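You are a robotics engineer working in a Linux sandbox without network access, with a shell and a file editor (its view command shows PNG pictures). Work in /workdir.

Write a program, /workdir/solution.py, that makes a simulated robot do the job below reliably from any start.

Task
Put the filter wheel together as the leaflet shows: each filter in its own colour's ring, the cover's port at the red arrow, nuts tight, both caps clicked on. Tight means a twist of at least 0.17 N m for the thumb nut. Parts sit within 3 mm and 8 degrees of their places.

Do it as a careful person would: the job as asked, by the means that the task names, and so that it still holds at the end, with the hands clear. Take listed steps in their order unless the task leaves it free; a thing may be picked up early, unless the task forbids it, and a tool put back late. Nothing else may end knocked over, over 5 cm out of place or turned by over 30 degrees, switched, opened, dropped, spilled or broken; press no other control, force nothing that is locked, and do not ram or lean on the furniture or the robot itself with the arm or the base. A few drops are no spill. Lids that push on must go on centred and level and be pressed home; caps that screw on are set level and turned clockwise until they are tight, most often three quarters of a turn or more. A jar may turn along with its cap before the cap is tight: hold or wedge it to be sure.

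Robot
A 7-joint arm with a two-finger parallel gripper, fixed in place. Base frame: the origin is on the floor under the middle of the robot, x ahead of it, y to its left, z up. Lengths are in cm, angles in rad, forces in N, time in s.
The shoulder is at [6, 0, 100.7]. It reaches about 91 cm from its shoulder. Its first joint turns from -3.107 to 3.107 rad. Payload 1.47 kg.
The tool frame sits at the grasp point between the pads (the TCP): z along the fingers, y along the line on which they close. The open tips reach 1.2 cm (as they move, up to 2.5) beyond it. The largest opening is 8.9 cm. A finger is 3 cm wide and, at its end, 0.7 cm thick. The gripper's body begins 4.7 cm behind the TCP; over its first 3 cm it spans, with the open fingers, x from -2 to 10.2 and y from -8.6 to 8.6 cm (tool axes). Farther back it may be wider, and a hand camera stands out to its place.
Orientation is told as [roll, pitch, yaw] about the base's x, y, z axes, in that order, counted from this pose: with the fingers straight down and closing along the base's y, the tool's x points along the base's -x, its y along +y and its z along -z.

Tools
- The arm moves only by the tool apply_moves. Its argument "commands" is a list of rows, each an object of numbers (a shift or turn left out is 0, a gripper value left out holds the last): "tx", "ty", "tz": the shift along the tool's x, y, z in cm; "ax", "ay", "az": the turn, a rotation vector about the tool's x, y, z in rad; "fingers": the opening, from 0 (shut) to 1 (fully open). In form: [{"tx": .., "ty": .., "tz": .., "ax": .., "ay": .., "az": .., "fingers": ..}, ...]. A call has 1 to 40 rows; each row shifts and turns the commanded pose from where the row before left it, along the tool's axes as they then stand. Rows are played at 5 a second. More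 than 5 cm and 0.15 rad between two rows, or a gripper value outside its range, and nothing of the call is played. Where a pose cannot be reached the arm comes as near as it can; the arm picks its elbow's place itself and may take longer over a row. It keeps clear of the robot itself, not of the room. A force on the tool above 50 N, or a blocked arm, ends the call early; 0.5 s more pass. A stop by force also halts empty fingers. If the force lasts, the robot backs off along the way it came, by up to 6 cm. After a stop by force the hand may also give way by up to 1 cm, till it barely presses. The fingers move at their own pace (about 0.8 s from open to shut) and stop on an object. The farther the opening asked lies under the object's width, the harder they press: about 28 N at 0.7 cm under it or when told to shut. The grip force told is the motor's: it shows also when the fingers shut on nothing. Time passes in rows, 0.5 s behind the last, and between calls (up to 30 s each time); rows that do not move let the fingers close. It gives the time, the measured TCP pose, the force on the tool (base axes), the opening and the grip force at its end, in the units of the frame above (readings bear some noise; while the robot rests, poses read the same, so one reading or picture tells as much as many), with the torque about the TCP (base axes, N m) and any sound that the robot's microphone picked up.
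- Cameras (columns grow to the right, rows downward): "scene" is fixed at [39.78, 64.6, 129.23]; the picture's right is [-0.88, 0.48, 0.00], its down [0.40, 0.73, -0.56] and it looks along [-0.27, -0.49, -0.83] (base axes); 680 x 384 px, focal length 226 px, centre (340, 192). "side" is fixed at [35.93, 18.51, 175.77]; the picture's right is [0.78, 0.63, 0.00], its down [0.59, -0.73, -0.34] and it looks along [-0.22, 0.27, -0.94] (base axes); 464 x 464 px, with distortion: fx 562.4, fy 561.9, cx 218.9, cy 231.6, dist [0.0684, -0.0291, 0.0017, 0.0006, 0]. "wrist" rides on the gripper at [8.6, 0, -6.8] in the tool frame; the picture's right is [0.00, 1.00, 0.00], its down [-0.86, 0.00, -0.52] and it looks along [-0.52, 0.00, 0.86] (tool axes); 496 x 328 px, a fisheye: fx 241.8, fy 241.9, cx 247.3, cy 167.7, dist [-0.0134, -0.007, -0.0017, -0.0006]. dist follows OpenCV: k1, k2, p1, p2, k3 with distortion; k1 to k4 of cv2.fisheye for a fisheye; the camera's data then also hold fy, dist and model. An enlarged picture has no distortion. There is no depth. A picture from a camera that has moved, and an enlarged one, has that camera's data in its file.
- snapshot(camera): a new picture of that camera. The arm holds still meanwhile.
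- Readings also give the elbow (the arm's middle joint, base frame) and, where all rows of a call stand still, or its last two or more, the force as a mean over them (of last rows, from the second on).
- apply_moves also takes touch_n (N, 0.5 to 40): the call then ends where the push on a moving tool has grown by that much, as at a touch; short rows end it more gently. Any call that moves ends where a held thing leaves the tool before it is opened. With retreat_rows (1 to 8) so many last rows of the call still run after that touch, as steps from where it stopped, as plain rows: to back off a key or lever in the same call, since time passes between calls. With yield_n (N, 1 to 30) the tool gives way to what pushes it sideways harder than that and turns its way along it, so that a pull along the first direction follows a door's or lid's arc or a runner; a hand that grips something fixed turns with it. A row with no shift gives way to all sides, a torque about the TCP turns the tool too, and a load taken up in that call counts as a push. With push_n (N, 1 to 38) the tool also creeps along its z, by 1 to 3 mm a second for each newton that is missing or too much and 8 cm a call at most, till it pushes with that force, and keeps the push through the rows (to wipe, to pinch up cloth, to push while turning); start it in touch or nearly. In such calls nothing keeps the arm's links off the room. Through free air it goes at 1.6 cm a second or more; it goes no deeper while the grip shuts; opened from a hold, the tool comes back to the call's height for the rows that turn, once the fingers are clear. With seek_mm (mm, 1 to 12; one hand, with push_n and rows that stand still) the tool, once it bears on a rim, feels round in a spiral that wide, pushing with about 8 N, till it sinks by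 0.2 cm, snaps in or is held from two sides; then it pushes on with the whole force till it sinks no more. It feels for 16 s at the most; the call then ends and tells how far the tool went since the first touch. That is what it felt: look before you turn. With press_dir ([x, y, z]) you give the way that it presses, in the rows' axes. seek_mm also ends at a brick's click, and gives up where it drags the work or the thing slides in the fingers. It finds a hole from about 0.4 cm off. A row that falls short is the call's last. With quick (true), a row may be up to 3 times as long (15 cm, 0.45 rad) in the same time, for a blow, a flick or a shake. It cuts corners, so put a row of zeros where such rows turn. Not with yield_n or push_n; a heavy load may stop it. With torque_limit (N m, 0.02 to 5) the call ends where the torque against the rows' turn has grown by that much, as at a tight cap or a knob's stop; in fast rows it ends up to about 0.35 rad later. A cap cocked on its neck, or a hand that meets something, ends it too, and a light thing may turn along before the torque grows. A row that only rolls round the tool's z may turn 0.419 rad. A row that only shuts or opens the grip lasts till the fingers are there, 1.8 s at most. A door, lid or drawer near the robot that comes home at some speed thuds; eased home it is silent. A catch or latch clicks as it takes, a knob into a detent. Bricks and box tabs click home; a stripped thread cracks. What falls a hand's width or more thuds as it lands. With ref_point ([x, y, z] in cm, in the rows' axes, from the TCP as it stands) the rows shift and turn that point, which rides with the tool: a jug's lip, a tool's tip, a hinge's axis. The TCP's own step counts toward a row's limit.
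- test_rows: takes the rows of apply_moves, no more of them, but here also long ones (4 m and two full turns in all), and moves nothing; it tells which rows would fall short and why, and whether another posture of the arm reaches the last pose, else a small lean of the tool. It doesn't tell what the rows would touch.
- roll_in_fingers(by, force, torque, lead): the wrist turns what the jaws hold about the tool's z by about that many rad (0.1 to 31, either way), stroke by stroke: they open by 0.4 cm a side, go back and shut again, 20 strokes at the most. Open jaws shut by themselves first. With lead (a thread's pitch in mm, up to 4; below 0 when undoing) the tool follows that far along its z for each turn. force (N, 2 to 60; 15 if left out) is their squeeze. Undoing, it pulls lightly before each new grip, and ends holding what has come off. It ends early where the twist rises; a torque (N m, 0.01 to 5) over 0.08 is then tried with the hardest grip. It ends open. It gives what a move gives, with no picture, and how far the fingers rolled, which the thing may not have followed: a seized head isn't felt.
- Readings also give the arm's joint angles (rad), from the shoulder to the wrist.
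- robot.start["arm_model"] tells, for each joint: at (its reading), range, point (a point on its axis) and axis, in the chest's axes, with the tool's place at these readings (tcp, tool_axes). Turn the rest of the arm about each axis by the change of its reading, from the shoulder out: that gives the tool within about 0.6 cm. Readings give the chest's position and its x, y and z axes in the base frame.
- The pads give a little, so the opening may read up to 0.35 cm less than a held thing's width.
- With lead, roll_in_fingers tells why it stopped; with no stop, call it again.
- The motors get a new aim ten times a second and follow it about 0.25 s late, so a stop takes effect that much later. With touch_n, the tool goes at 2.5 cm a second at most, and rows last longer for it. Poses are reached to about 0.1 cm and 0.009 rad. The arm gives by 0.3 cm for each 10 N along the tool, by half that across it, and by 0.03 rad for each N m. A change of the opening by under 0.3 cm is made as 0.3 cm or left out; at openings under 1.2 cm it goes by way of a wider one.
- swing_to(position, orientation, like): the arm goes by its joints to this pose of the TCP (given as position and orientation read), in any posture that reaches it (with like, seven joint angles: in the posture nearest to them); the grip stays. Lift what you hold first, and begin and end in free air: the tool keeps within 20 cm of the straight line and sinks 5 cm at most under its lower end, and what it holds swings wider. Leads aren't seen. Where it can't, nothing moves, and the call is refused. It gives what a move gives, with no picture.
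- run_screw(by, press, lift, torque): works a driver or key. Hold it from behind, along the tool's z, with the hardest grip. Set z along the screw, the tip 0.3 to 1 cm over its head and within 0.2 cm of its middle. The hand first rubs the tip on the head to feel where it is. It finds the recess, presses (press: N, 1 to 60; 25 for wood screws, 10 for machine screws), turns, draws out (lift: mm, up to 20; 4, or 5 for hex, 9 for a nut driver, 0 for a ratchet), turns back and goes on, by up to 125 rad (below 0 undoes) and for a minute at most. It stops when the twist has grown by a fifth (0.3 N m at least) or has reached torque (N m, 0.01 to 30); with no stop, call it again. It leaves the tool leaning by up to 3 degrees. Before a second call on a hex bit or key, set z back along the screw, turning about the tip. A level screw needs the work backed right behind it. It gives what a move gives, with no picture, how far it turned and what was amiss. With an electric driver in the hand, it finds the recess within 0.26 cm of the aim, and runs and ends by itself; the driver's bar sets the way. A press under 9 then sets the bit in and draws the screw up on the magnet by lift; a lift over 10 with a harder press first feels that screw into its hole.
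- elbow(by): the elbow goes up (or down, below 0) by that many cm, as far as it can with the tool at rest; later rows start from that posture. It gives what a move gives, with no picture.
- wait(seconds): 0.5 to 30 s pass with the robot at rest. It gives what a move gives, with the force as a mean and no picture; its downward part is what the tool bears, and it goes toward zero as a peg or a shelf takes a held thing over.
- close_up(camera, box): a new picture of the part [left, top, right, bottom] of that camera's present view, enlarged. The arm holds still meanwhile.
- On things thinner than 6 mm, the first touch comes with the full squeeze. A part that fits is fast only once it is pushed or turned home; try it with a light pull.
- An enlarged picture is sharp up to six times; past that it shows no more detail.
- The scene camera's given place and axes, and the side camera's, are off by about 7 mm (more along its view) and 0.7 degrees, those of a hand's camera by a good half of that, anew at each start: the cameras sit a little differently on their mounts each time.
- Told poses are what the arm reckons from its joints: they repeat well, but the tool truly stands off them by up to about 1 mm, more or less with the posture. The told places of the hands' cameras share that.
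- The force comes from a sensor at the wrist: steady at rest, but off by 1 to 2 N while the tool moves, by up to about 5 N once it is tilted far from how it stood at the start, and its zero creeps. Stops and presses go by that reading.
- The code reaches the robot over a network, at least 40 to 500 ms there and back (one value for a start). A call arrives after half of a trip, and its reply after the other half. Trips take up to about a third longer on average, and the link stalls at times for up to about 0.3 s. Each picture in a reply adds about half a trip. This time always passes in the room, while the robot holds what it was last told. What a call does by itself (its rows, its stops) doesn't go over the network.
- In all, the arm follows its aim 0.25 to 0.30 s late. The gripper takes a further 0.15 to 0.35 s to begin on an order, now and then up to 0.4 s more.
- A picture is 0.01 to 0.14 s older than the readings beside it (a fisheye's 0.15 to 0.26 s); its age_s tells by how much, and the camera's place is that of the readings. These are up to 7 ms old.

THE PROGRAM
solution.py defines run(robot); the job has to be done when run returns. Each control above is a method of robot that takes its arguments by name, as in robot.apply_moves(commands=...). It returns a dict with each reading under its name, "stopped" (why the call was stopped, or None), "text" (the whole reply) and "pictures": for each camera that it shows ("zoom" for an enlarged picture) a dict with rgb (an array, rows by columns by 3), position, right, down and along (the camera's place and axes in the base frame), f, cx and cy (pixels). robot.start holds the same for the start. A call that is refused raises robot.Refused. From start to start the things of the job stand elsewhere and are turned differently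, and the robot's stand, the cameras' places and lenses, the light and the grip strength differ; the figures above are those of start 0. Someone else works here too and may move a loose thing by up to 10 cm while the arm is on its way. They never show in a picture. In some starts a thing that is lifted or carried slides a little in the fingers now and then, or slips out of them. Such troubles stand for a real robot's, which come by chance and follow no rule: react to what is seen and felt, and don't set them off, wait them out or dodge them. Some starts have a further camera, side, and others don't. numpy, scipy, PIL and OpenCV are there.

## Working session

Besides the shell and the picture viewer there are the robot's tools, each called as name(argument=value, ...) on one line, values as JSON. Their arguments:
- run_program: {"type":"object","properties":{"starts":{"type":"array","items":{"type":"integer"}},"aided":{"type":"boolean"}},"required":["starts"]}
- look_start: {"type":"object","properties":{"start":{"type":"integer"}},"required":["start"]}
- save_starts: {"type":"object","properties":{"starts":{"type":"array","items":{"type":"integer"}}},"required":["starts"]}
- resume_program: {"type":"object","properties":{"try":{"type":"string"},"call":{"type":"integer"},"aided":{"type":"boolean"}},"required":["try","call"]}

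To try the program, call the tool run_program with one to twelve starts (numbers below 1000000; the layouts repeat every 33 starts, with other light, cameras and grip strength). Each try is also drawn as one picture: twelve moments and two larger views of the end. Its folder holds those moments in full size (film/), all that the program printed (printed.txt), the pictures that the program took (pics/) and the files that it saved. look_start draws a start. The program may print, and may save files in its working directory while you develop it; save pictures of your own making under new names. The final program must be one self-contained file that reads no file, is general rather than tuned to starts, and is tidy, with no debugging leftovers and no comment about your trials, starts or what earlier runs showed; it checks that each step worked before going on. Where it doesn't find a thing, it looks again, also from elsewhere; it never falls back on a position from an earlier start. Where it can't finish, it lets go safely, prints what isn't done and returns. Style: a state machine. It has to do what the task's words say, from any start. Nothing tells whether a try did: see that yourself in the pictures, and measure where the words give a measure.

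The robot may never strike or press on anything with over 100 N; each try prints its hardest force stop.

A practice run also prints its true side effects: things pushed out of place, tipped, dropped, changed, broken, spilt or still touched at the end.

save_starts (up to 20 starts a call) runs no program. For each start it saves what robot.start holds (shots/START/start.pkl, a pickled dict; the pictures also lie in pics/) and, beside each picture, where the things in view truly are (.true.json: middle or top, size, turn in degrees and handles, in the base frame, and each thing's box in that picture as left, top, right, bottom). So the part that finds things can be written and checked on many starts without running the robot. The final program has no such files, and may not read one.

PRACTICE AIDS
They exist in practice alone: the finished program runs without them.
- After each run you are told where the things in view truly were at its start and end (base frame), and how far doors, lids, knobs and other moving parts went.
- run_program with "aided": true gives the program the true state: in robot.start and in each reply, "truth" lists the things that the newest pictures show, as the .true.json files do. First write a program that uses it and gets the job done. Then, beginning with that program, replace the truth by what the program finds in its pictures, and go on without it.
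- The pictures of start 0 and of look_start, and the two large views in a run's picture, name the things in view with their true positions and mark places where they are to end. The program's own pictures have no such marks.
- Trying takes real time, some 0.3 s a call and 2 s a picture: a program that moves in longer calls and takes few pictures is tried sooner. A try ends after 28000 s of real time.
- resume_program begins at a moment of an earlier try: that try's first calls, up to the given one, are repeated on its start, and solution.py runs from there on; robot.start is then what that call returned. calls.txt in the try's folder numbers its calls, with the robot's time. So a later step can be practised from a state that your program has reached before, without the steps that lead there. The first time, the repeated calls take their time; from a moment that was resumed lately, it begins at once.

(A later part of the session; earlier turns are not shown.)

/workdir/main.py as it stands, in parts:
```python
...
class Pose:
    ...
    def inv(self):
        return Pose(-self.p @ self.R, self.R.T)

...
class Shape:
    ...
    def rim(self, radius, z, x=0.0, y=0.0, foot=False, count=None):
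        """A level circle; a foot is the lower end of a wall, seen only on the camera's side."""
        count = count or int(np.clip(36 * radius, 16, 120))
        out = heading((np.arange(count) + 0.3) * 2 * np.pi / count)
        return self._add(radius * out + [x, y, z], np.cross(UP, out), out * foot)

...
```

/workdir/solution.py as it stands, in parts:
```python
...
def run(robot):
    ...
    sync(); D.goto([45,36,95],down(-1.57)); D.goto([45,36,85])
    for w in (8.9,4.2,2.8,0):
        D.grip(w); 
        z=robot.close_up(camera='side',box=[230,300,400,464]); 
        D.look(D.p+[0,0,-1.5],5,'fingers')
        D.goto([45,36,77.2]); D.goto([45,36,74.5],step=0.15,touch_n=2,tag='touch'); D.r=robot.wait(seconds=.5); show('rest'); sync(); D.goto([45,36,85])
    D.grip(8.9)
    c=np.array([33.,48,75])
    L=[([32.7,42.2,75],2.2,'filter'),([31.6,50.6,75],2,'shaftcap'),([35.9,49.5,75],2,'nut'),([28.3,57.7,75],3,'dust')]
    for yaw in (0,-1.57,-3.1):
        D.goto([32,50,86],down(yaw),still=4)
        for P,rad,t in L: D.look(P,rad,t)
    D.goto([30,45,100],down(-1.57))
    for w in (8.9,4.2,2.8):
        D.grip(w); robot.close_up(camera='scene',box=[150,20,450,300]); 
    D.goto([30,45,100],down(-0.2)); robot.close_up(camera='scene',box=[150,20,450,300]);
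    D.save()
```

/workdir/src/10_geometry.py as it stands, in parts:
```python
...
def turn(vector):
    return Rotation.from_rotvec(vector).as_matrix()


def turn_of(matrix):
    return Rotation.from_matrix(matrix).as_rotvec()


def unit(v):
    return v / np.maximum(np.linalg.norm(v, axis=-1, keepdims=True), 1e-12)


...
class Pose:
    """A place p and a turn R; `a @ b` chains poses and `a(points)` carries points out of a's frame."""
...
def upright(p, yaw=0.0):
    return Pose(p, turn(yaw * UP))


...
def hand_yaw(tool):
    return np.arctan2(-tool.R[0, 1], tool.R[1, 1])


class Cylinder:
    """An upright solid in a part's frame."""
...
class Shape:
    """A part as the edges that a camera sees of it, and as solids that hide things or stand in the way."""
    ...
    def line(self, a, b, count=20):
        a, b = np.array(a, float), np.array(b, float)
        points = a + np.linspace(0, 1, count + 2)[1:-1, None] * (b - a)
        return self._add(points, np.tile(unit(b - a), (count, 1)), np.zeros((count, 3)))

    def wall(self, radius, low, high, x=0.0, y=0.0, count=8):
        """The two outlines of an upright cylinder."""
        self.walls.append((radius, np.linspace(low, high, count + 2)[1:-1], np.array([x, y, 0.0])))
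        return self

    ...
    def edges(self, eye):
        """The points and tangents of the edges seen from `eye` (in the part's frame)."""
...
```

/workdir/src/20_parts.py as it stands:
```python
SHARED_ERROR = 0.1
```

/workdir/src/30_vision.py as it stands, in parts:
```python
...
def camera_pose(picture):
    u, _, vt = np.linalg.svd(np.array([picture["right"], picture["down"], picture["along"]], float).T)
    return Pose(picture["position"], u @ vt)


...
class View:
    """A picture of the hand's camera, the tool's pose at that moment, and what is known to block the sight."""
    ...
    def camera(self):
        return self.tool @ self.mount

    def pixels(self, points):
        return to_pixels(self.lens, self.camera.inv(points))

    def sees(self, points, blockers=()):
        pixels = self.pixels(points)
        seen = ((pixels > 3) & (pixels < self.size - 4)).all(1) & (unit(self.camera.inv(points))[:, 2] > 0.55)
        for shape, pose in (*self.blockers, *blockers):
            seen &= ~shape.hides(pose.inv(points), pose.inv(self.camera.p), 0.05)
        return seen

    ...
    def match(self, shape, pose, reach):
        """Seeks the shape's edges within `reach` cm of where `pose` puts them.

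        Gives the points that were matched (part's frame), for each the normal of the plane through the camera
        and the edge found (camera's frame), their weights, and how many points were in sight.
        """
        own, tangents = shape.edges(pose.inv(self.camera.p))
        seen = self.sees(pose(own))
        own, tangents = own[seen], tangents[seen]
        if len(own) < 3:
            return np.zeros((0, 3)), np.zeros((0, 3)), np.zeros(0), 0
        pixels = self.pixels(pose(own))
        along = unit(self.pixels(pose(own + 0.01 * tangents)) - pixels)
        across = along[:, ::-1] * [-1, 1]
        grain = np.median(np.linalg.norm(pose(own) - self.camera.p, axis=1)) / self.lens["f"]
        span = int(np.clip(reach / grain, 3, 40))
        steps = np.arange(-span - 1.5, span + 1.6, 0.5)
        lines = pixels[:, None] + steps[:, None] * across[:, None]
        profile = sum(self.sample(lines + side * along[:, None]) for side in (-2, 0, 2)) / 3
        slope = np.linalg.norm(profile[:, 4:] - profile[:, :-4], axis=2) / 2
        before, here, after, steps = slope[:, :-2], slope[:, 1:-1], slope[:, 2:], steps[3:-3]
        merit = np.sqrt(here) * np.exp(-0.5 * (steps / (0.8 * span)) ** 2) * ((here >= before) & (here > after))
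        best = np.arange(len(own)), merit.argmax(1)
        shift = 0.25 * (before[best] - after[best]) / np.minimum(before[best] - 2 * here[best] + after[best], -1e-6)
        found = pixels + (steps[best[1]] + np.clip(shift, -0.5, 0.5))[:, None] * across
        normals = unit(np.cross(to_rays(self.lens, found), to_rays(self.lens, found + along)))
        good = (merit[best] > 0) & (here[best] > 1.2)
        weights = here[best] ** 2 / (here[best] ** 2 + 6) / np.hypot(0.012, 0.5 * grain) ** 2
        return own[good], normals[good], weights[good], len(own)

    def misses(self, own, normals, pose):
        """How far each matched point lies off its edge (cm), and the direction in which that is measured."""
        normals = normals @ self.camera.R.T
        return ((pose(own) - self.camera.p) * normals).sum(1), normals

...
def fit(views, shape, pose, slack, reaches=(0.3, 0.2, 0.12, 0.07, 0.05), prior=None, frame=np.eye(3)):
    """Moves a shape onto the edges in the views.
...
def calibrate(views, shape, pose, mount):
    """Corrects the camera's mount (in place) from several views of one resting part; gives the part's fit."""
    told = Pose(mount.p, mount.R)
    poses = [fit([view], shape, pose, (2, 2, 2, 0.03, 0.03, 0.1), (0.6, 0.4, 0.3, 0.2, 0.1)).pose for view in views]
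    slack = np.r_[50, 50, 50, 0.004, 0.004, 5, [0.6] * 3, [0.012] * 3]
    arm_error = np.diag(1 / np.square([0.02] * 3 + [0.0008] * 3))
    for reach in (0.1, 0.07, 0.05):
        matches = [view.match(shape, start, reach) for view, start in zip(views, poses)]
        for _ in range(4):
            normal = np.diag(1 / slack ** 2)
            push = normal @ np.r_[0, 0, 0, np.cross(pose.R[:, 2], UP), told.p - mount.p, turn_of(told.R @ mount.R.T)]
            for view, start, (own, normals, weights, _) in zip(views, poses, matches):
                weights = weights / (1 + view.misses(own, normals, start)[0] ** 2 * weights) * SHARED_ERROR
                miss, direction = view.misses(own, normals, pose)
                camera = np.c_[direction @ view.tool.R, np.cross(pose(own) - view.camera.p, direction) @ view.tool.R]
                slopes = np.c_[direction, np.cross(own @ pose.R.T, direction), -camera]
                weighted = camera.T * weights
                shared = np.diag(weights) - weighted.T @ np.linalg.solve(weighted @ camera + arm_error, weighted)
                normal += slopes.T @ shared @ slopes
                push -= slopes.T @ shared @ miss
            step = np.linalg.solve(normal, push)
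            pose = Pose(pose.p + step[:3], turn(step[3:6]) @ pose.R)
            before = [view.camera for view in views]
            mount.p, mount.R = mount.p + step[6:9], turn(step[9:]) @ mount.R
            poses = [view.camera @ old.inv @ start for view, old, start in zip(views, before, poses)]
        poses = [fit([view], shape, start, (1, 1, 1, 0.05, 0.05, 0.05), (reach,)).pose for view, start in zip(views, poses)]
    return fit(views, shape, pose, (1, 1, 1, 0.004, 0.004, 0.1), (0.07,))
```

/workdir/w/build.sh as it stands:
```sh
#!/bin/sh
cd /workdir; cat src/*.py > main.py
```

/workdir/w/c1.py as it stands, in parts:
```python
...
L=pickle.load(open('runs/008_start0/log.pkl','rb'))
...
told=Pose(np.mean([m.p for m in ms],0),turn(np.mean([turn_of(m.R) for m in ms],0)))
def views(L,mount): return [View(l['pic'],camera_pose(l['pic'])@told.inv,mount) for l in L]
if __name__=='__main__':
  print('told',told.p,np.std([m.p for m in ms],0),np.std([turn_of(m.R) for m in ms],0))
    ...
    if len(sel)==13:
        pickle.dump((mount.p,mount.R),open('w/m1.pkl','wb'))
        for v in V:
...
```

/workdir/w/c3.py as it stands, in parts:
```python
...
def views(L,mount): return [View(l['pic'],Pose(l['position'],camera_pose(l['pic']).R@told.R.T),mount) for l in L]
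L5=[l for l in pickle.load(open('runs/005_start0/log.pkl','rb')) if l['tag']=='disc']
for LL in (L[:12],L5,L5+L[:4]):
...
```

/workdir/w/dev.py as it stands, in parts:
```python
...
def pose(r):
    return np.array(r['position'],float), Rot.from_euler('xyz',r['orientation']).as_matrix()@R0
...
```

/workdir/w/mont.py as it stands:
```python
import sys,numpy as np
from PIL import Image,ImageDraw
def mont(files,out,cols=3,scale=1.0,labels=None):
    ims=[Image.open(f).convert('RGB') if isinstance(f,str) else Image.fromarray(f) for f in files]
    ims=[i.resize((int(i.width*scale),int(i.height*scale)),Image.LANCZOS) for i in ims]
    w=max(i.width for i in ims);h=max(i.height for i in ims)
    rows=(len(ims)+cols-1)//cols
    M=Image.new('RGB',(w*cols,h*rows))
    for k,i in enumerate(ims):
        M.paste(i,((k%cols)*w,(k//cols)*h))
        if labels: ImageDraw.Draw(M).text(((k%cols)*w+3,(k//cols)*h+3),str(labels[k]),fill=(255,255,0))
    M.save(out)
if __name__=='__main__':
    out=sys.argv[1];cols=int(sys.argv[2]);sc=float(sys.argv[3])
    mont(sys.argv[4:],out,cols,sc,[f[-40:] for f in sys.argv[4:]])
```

View /workdir/w/a.png

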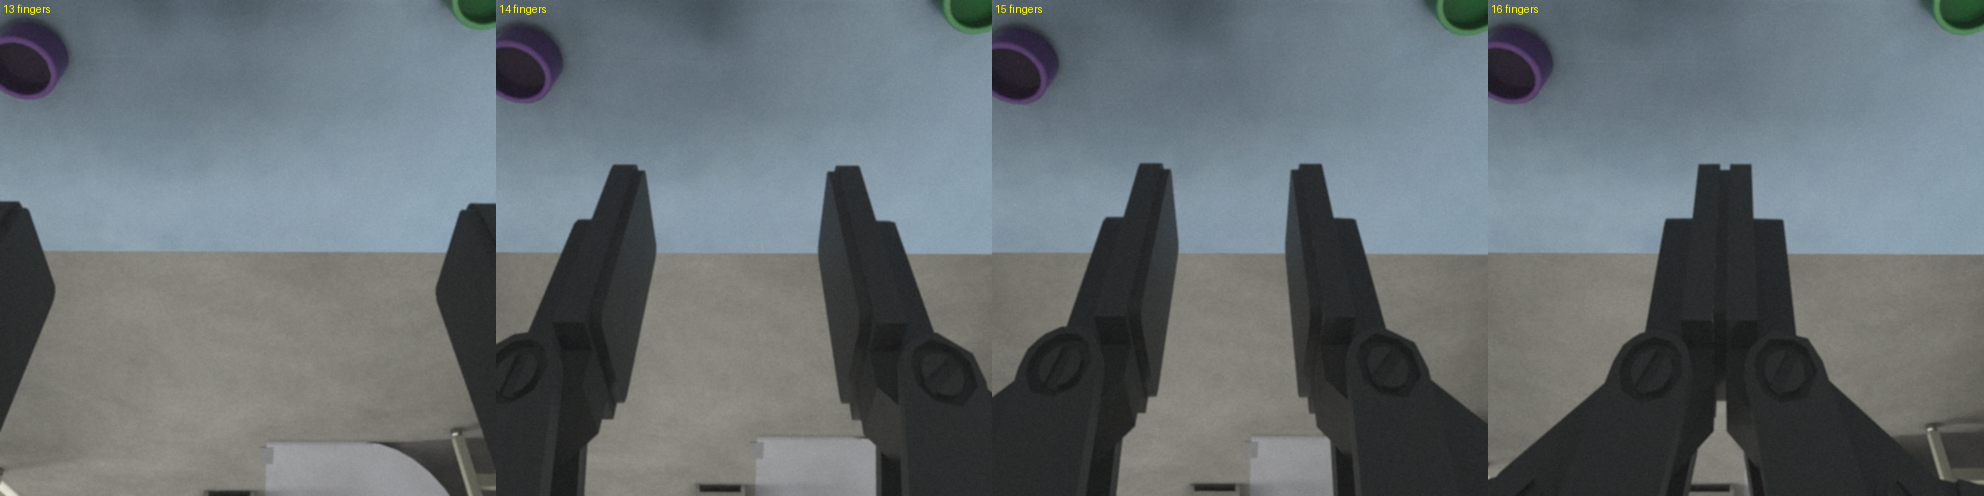

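```bash
cd /workdir
sed -i 's/np.hypot(0.012, 0.5 \* grain)/np.hypot(0.008, 0.3 * grain)/; s/\[0.02\] \* 3 + \[0.0008\] \* 3/[0.02] * 3 + [0.0004] * 3/' src/30_vision.py; echo "SHARED_ERROR = 0.25" > src/20_parts.py; w/build.sh
cat > w/c4.py <<'E'
from c1 import *
from mont import mont
def views(L,mount): return [View(l['pic'],Pose(l['position'],camera_pose(l['pic']).R@told.R.T),mount) for l in L]
LA=pickle.load(open('runs/005_start0/log.pkl','rb'))
def draw(v,shape,pose):
    im=np.clip(v.lens['rgb']*1.3,0,255).astype(np.uint8).copy()
    P,_=shape.edges(pose.inv(v.camera.p)); P=pose(P); P=P[v.sees(P)]
    for u in v.pixels(P): cv2.circle(im,(int(u[0]*16),int(u[1]*16)),18,(255,0,255),-1,cv2.LINE_AA,4)
    return im
def tune(V,pose,r,z,x=0,y=0,foot=False,solids=(),reach=(.12,.08,.05),xy=False,poses=None):
    for rc in reach:
        S=Shape(*solids).rim(r,z,x,y,foot,count=60); A=[];b=[]
        for k,v in enumerate(V):
            ps=poses[k] if poses else pose
            own,n,w,_=v.match(S,ps,rc); e,d=v.misses(own,n,ps); d=d@ps.R
            A.append(np.c_[(d*unit((own-[x,y,z]))).sum(1),d[:,2],d[:,0]*xy,d[:,1]*xy]);b.append(e)
        A=np.concatenate(A);b=np.concatenate(b);s=np.zeros(4)
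        for _ in range(8):
            w=1/(1+((b+A@s)/(.25*rc))**2); s=-np.linalg.solve((A.T*w)@A+1e-3*np.eye(4),A.T@(w*b))
        r+=s[0];z+=s[1];x+=s[2];y+=s[3]
    return np.array([r,z,x,y,10*np.median(abs(b+A@s)),len(b)])
mount=Pose(told.p,told.R)
if __name__=='__main__':
    V=views(L[:6],mount); f=calibrate(V,D,upright([-14.8,36.6,74.8],-.506),mount); print(mount.p,turn_of(mount.R@told.R.T)*1000,f.pose.p,f.pose.yaw)
    mount=Pose(told.p,told.R); V=views([l for l in LA if l['tag']=='disc'],mount); f=calibrate(V,D,upright([-14.8,36.6,74.8],-.506),mount); print(mount.p,turn_of(mount.R@told.R.T)*1000,f.pose.p,f.pose.yaw)
    mount.p[2]=-5.98
    pickle.dump((mount.p,mount.R),open('w/m1.pkl','wb'))
    ims=[]
    for tag,c,r,h,ri in [('filter',[32.7,42.2],1.4,1.4,1.15),('shaftcap',[31.6,50.6],1.0,1.2,0),('nut',[35.9,49.5],1.17,1.4,.3),('dust',[28.3,57.7],2.1,1.2,0)]:
        V=views([l for l in L if l['tag']==tag],mount)
        S=Shape(Cylinder(r,0,h)).rim(r,h).rim(r,0,foot=True).wall(r,0,h)
        if ri: S.rim(ri,h)
        f=fit(V,S,upright([*c,74]),(1,1,1,0,0,0)); print(tag,f.pose.p,f.support)
        print('  top',tune(V,f.pose,r,h),'foot',tune(V,f.pose,r,0,foot=True)); 
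        if ri: print('  in',tune(V,f.pose,ri,h))
        ims+=[draw(v,S,f.pose) for v in V[:2]]
    V=views([l for l in LA if l['tag'] in('cover','port','ear+','ear-')],mount)
    S=Shape(Cylinder(7.25,-4.3,0),Cylinder(1.8,0,1.8,0,-4.5)).rim(7.25,0).rim(1.8,1.8,0,-4.5).rim(1.3,1.8,0,-4.5).rim(.4,0,8.5).rim(.4,0,-8.5)
    f=fit(V,S,upright([-8.7,54.6,78.3],.017),(1,1,1,0,0,.1),(.5,.4,.3,.2,.1)); print('cover',f.pose.p,f.pose.yaw,f.support)
    for a in [(7.25,0),(1.8,1.8,0,-4.5),(1.3,1.8,0,-4.5),(1.8,0,0,-4.5,True),(.4,0,8.5),(.4,0,-8.5),(7.25,-4.3,0,0,True)]: print(a,tune(V,f.pose,*a,reach=(.25,.15,.1,.05),xy=True))
    ims+=[draw(v,S,f.pose) for v in V[:4]]
    mont(ims,'w/a.png',4,.8)
E
python3 w/c4.py
```

```text
[ 8.411  0.707 -7.097] [11.896  9.206 22.653] [-14.904  36.75   75.78 ] -0.5428456282137079
[ 8.569  0.311 -6.823] [ 0.194 -5.304 -1.269] [-14.78   36.628  75.632] -0.5190295083155834
filter [32.674 42.135 74.029] 0.9246753246753247
  top [  1.402   1.395   0.      0.      0.042 180.   ] foot [ 1.393  0.059  0.     0.     0.063 77.   ]
  in [  1.151   1.399   0.      0.      0.055 180.   ]
shaftcap [31.579 50.567 73.972] 0.9698492462311558
  top [  1.002   1.192   0.      0.      0.028 180.   ] foot [ 0.999  0.091  0.     0.     0.023 72.   ]
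nut [35.915 49.466 74.078] 0.8543307086614174
  top [  1.175   1.396   0.      0.      0.06  180.   ] foot [ 1.128 -0.087  0.     0.     0.144 62.   ]
  in [  0.33    1.398   0.      0.      0.035 180.   ]
dust [28.409 57.664 73.992] 0.950920245398773
  top [  2.118   1.17    0.      0.      0.056 175.   ] foot [ 2.12   0.081  0.     0.     0.042 54.   ]
cover [-8.612 54.561 78.452] 0.013290549326771544 0.7868047982551799
(7.25, 0) [  7.248   0.026   0.004   0.003   0.148 316.   ]
(1.8, 1.8, 0, -4.5) [  1.791   1.767  -0.002  -4.498   0.141 466.   ]
(1.3, 1.8, 0, -4.5) [  1.254   1.761  -0.     -4.507   0.182 462.   ]
(1.8, 0, 0, -4.5, True) [  1.813   0.097  -0.01   -4.487   0.085 168.   ]
(0.4, 0, 8.5) [  0.388   0.021   8.497  -0.011   0.108 480.   ]
(0.4, 0, -8.5) [  0.385   0.006  -8.49   -0.01    0.126 476.   ]
(7.25, -4.3, 0, 0, True) [ 7.238 -4.097  0.016  0.008  0.12  33.   ]
```

View /workdir/w/a.png

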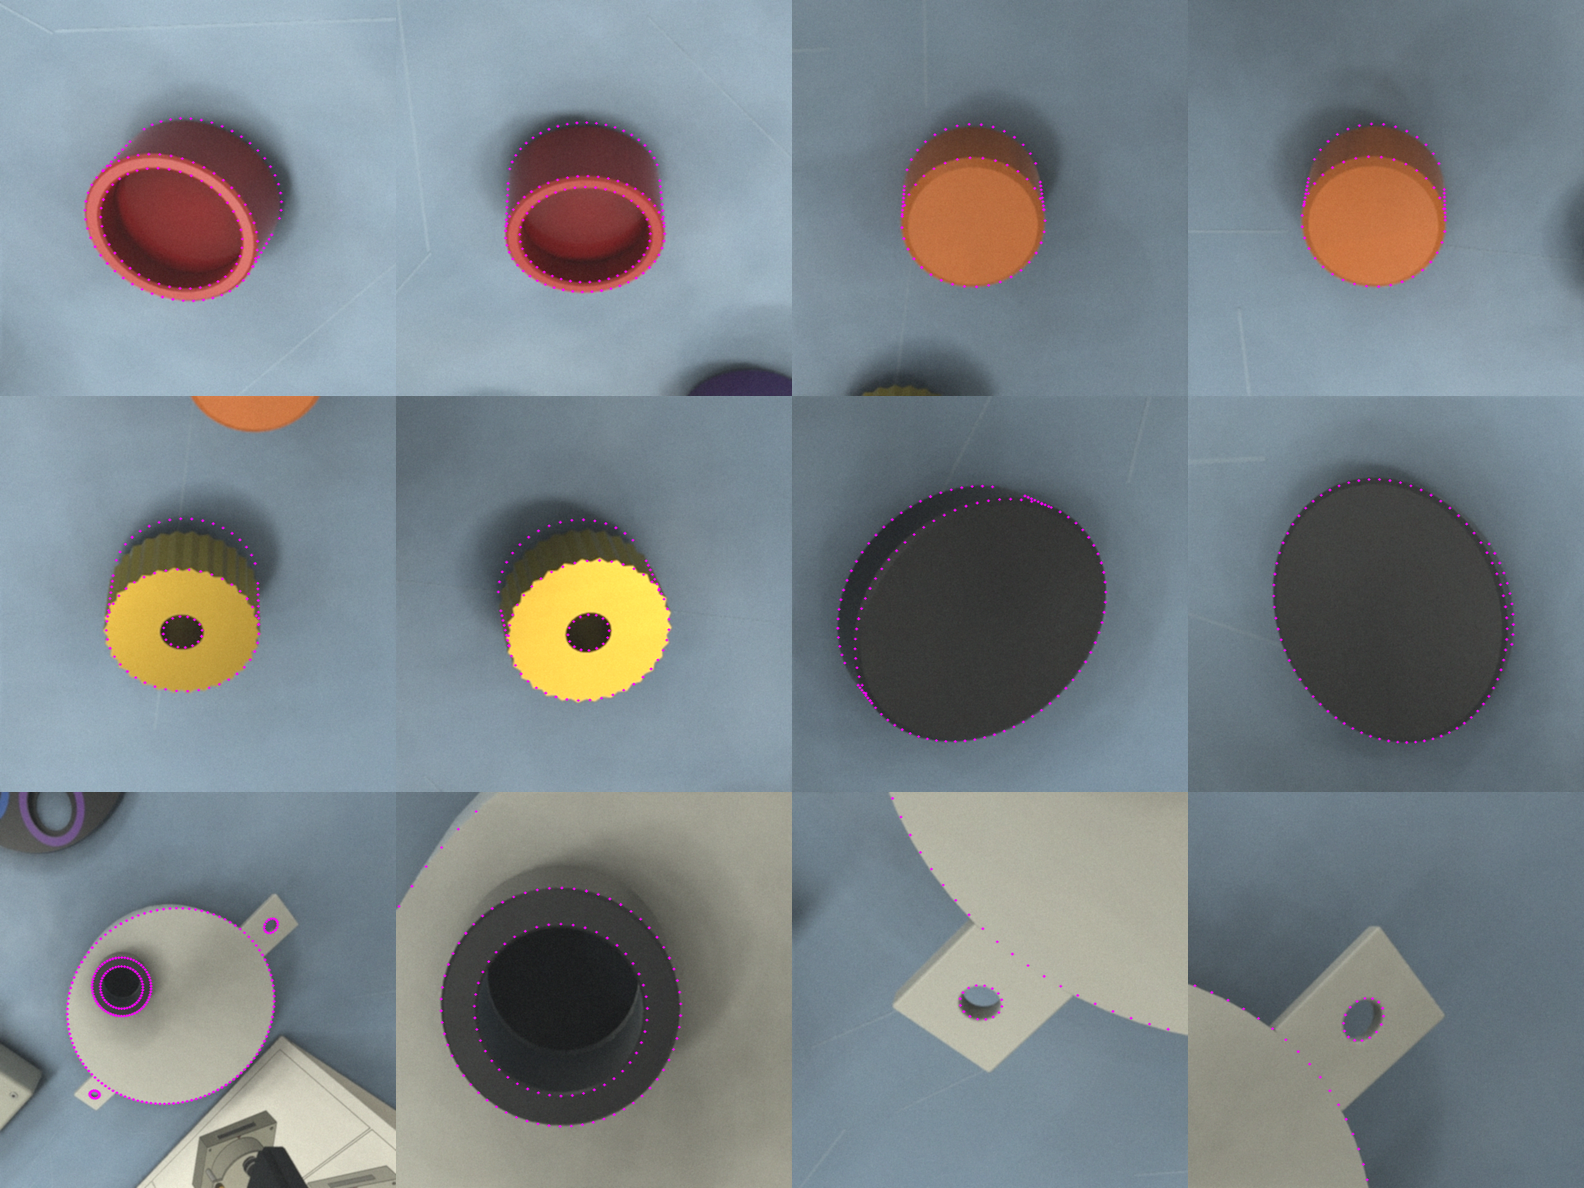

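```bash
cd /workdir
cat > w/c5.py <<'E'
from c4 import *
mount=Pose(*pickle.load(open('w/m1.pkl','rb')))
for v in views(L[:12],mount)+views([l for l in LA if l['tag']=='disc'],mount):
    g=fit([v],D,upright([-14.8,36.6,74.8],-.52),(1,1,1,.05,.05,.1),(.3,.2,.1,.05,.05)); print('    ',round(hand_yaw(v.tool),2),g.pose.p,turn_of(g.pose.R)*1000,round(g.support,2),round(v.lens['f']),v.lens['cx'],v.lens['cy'])
V=views(L[13:17],mount); W=[8.88,4.2,2.8,0.0]
def tip(w): return 1.2+np.sqrt(5.5**2-(3.5465-(8.88-w)/2)**2)-4.204
def lines(w,g):
    t=tip(w);h=w/2;out=[]
    for s in(1,-1):
        out.append([([g['fx'],s*(h+.25),t+g['tz']],[g['fx'],s*(h+g['th']-.08),t+g['tz']]),
         ([g['fx'],s*(h+g['th']),t-.1],[g['fx'],s*(h+g['th']),t-1.5]),
         ([1.3,s*h,t+g['pz']],[-1.2,s*h,t+g['pz']]),
         ([g['bx'],s*h,t-.4],[g['bx'],s*h,t-3]),
         ([g['sx'],s*(h+.8),t+g['sz']],[g['sx'],s*(h+g['sth']-.1),t+g['sz']]),
         ([g['sx'],s*(h+g['sth']),t+g['sz']-.1],[g['sx'],s*(h+g['sth']),t+g['sz']-1.2])])
    return out
g=dict(fx=1.6,tz=0,th=.72,pz=-.05,bx=-1.5,sx=1.6,sz=-1.8,sth=1.35)
def shape(w,g,ks=range(6)):
    S=Shape()
    for side in lines(w,g):
        for k in ks:
            if w>0 or k in(0,1,4,5): S.line(*side[k],12)
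    return S
from scipy.optimize import least_squares
keys=list(g)
for rc in(.15,.1,.06,.04):
    M=[]
    for v,w in zip(V,W):
        S=shape(w,g); own,n,wt,_=v.match(S,v.tool,rc); idx=[np.argmin(np.linalg.norm(S.points-o,axis=1)) for o in own]; M.append((v,w,idx,n))
    def res(x):
        gg=dict(zip(keys,x)); T=Pose([0,x[-2],0],turn([0,0,x[-1]]))
        return np.concatenate([v.misses(shape(w,gg).points[idx],n,v.tool@T)[0] for v,w,idx,n in M]+[.003*(x[:len(keys)]-x0[:len(keys)])])
    x0=np.r_[[g[k] for k in keys],0,0]; r=least_squares(res,x0,loss='cauchy',f_scale=rc/4); g=dict(zip(keys,r.x))
    mount.p,mount.R=(lambda m:(m.p,m.R))(Pose([0,r.x[-2],0],turn([0,0,r.x[-1]])).inv@mount)
print({k:round(float(v),3) for k,v in g.items()},mount.p,turn_of(mount.R@told.R.T)*1000,10*np.median(abs(r.fun)))
mont([draw(v,shape(w,g),v.tool) for v,w in zip(V,W)],'w/a.png',4,.9)
E
python3 w/c5.py
```

```text
     -1.31 [-14.809  36.629  74.797] [   0.858    1.46  -520.221] 0.96 696 247.1 366.5
     -1.31 [-14.794  36.625  74.788] [   1.585   -0.465 -519.323] 0.97 702 245.5 365.6
     -1.0 [-14.809  36.636  74.761] [   0.552   -1.228 -519.212] 1.0 472 407.9 443.3
     -1.0 [-14.798  36.619  74.797] [   1.391   -0.364 -519.374] 0.97 578 329.8 348.7
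     -0.78 [-14.809  36.628  74.794] [   1.262   -0.629 -520.136] 0.96 563 310.4 352.4
     -0.75 [-14.815  36.627  74.782] [   0.976   -0.874 -518.557] 0.96 558 308.5 353.2
     0.6 [-14.731  36.597  74.805] [   0.739   -1.349 -518.42 ] 0.98 667 253.7 250.2
     0.6 [-14.792  36.592  74.812] [  -0.397    0.149 -518.329] 0.99 642 251.9 243.5
     -1.0 [-14.799  36.616  74.814] [   0.44    -0.153 -519.059] 0.96 666 253.7 248.6
     -2.6 [-14.804  36.626  74.822] [   0.497   -0.356 -519.251] 1.0 579 253.3 251.5
     -2.6 [-14.816  36.629  74.803] [   1.219    1.493 -518.823] 1.0 661 255.3 251.7
     -2.6 [-14.79   36.676  74.798] [  -0.723   -1.975 -519.053] 0.94 667 250.4 248.6
     -0.58 [-14.775  36.614  74.796] [   0.386   -0.711 -519.718] 0.94 662 240.3 369.3
     -1.78 [-14.78   36.629  74.782] [   0.696   -0.43  -518.952] 0.98 669 272.8 362.7
     -2.98 [-14.763  36.636  74.784] [   0.69    -0.669 -518.884] 1.0 689 280.0 334.8
     2.24 [-14.786  36.629  74.789] [   0.499   -0.402 -518.646] 1.0 699 257.7 321.3
     2.24 [-14.786  36.63   74.798] [   0.641   -0.54  -519.363] 1.0 698 257.7 322.9
{'fx': 1.923, 'tz': -0.515, 'th': 0.577, 'pz': -0.244, 'bx': -1.398, 'sx': 2.028, 'sz': -2.366, 'sth': 1.132} [ 8.571  0.254 -5.98 ] [ 0.173 -5.304 -8.847] 0.047093399166499864
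```

View /workdir/w/a.png

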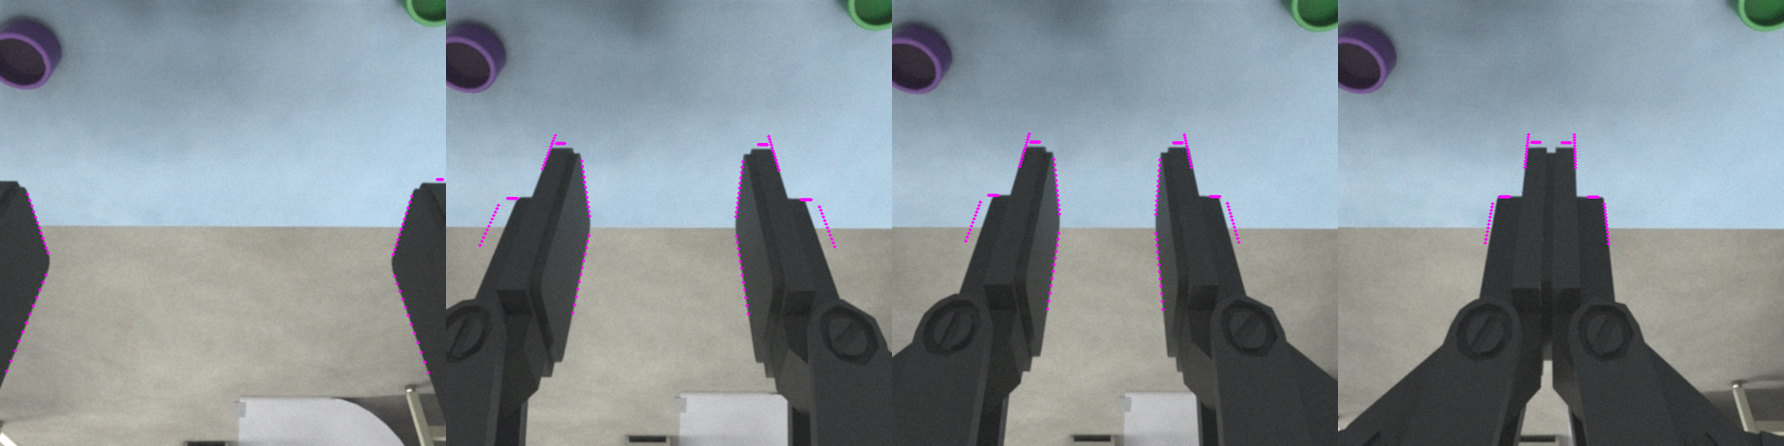

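```bash
cd /workdir; sed -i "s/^g=dict(fx.*/g=dict(fx=1.5,tz=-.22,th=.66,pz=-.24,bx=-1.4,sx=1.5,sz=-2.0,sth=1.15)/; s/^for v in views(L\[:12\].*/for v in []:/; s/,t-.1\],\[g\['fx'\]/,t-.4],[g['fx']/; s/\[1.3,s\*h/[1.1,s*h/; s/\[-1.2,s\*h/[-1.1,s*h/" w/c5.py; python3 w/c5.py
```

```text
{'fx': 1.923, 'tz': -0.695, 'th': 0.575, 'pz': -0.244, 'bx': -1.399, 'sx': 1.156, 'sz': -1.544, 'sth': 1.244} [ 8.572  0.247 -5.98 ] [ 0.172 -5.304 -9.403] 0.0442936132989491
```

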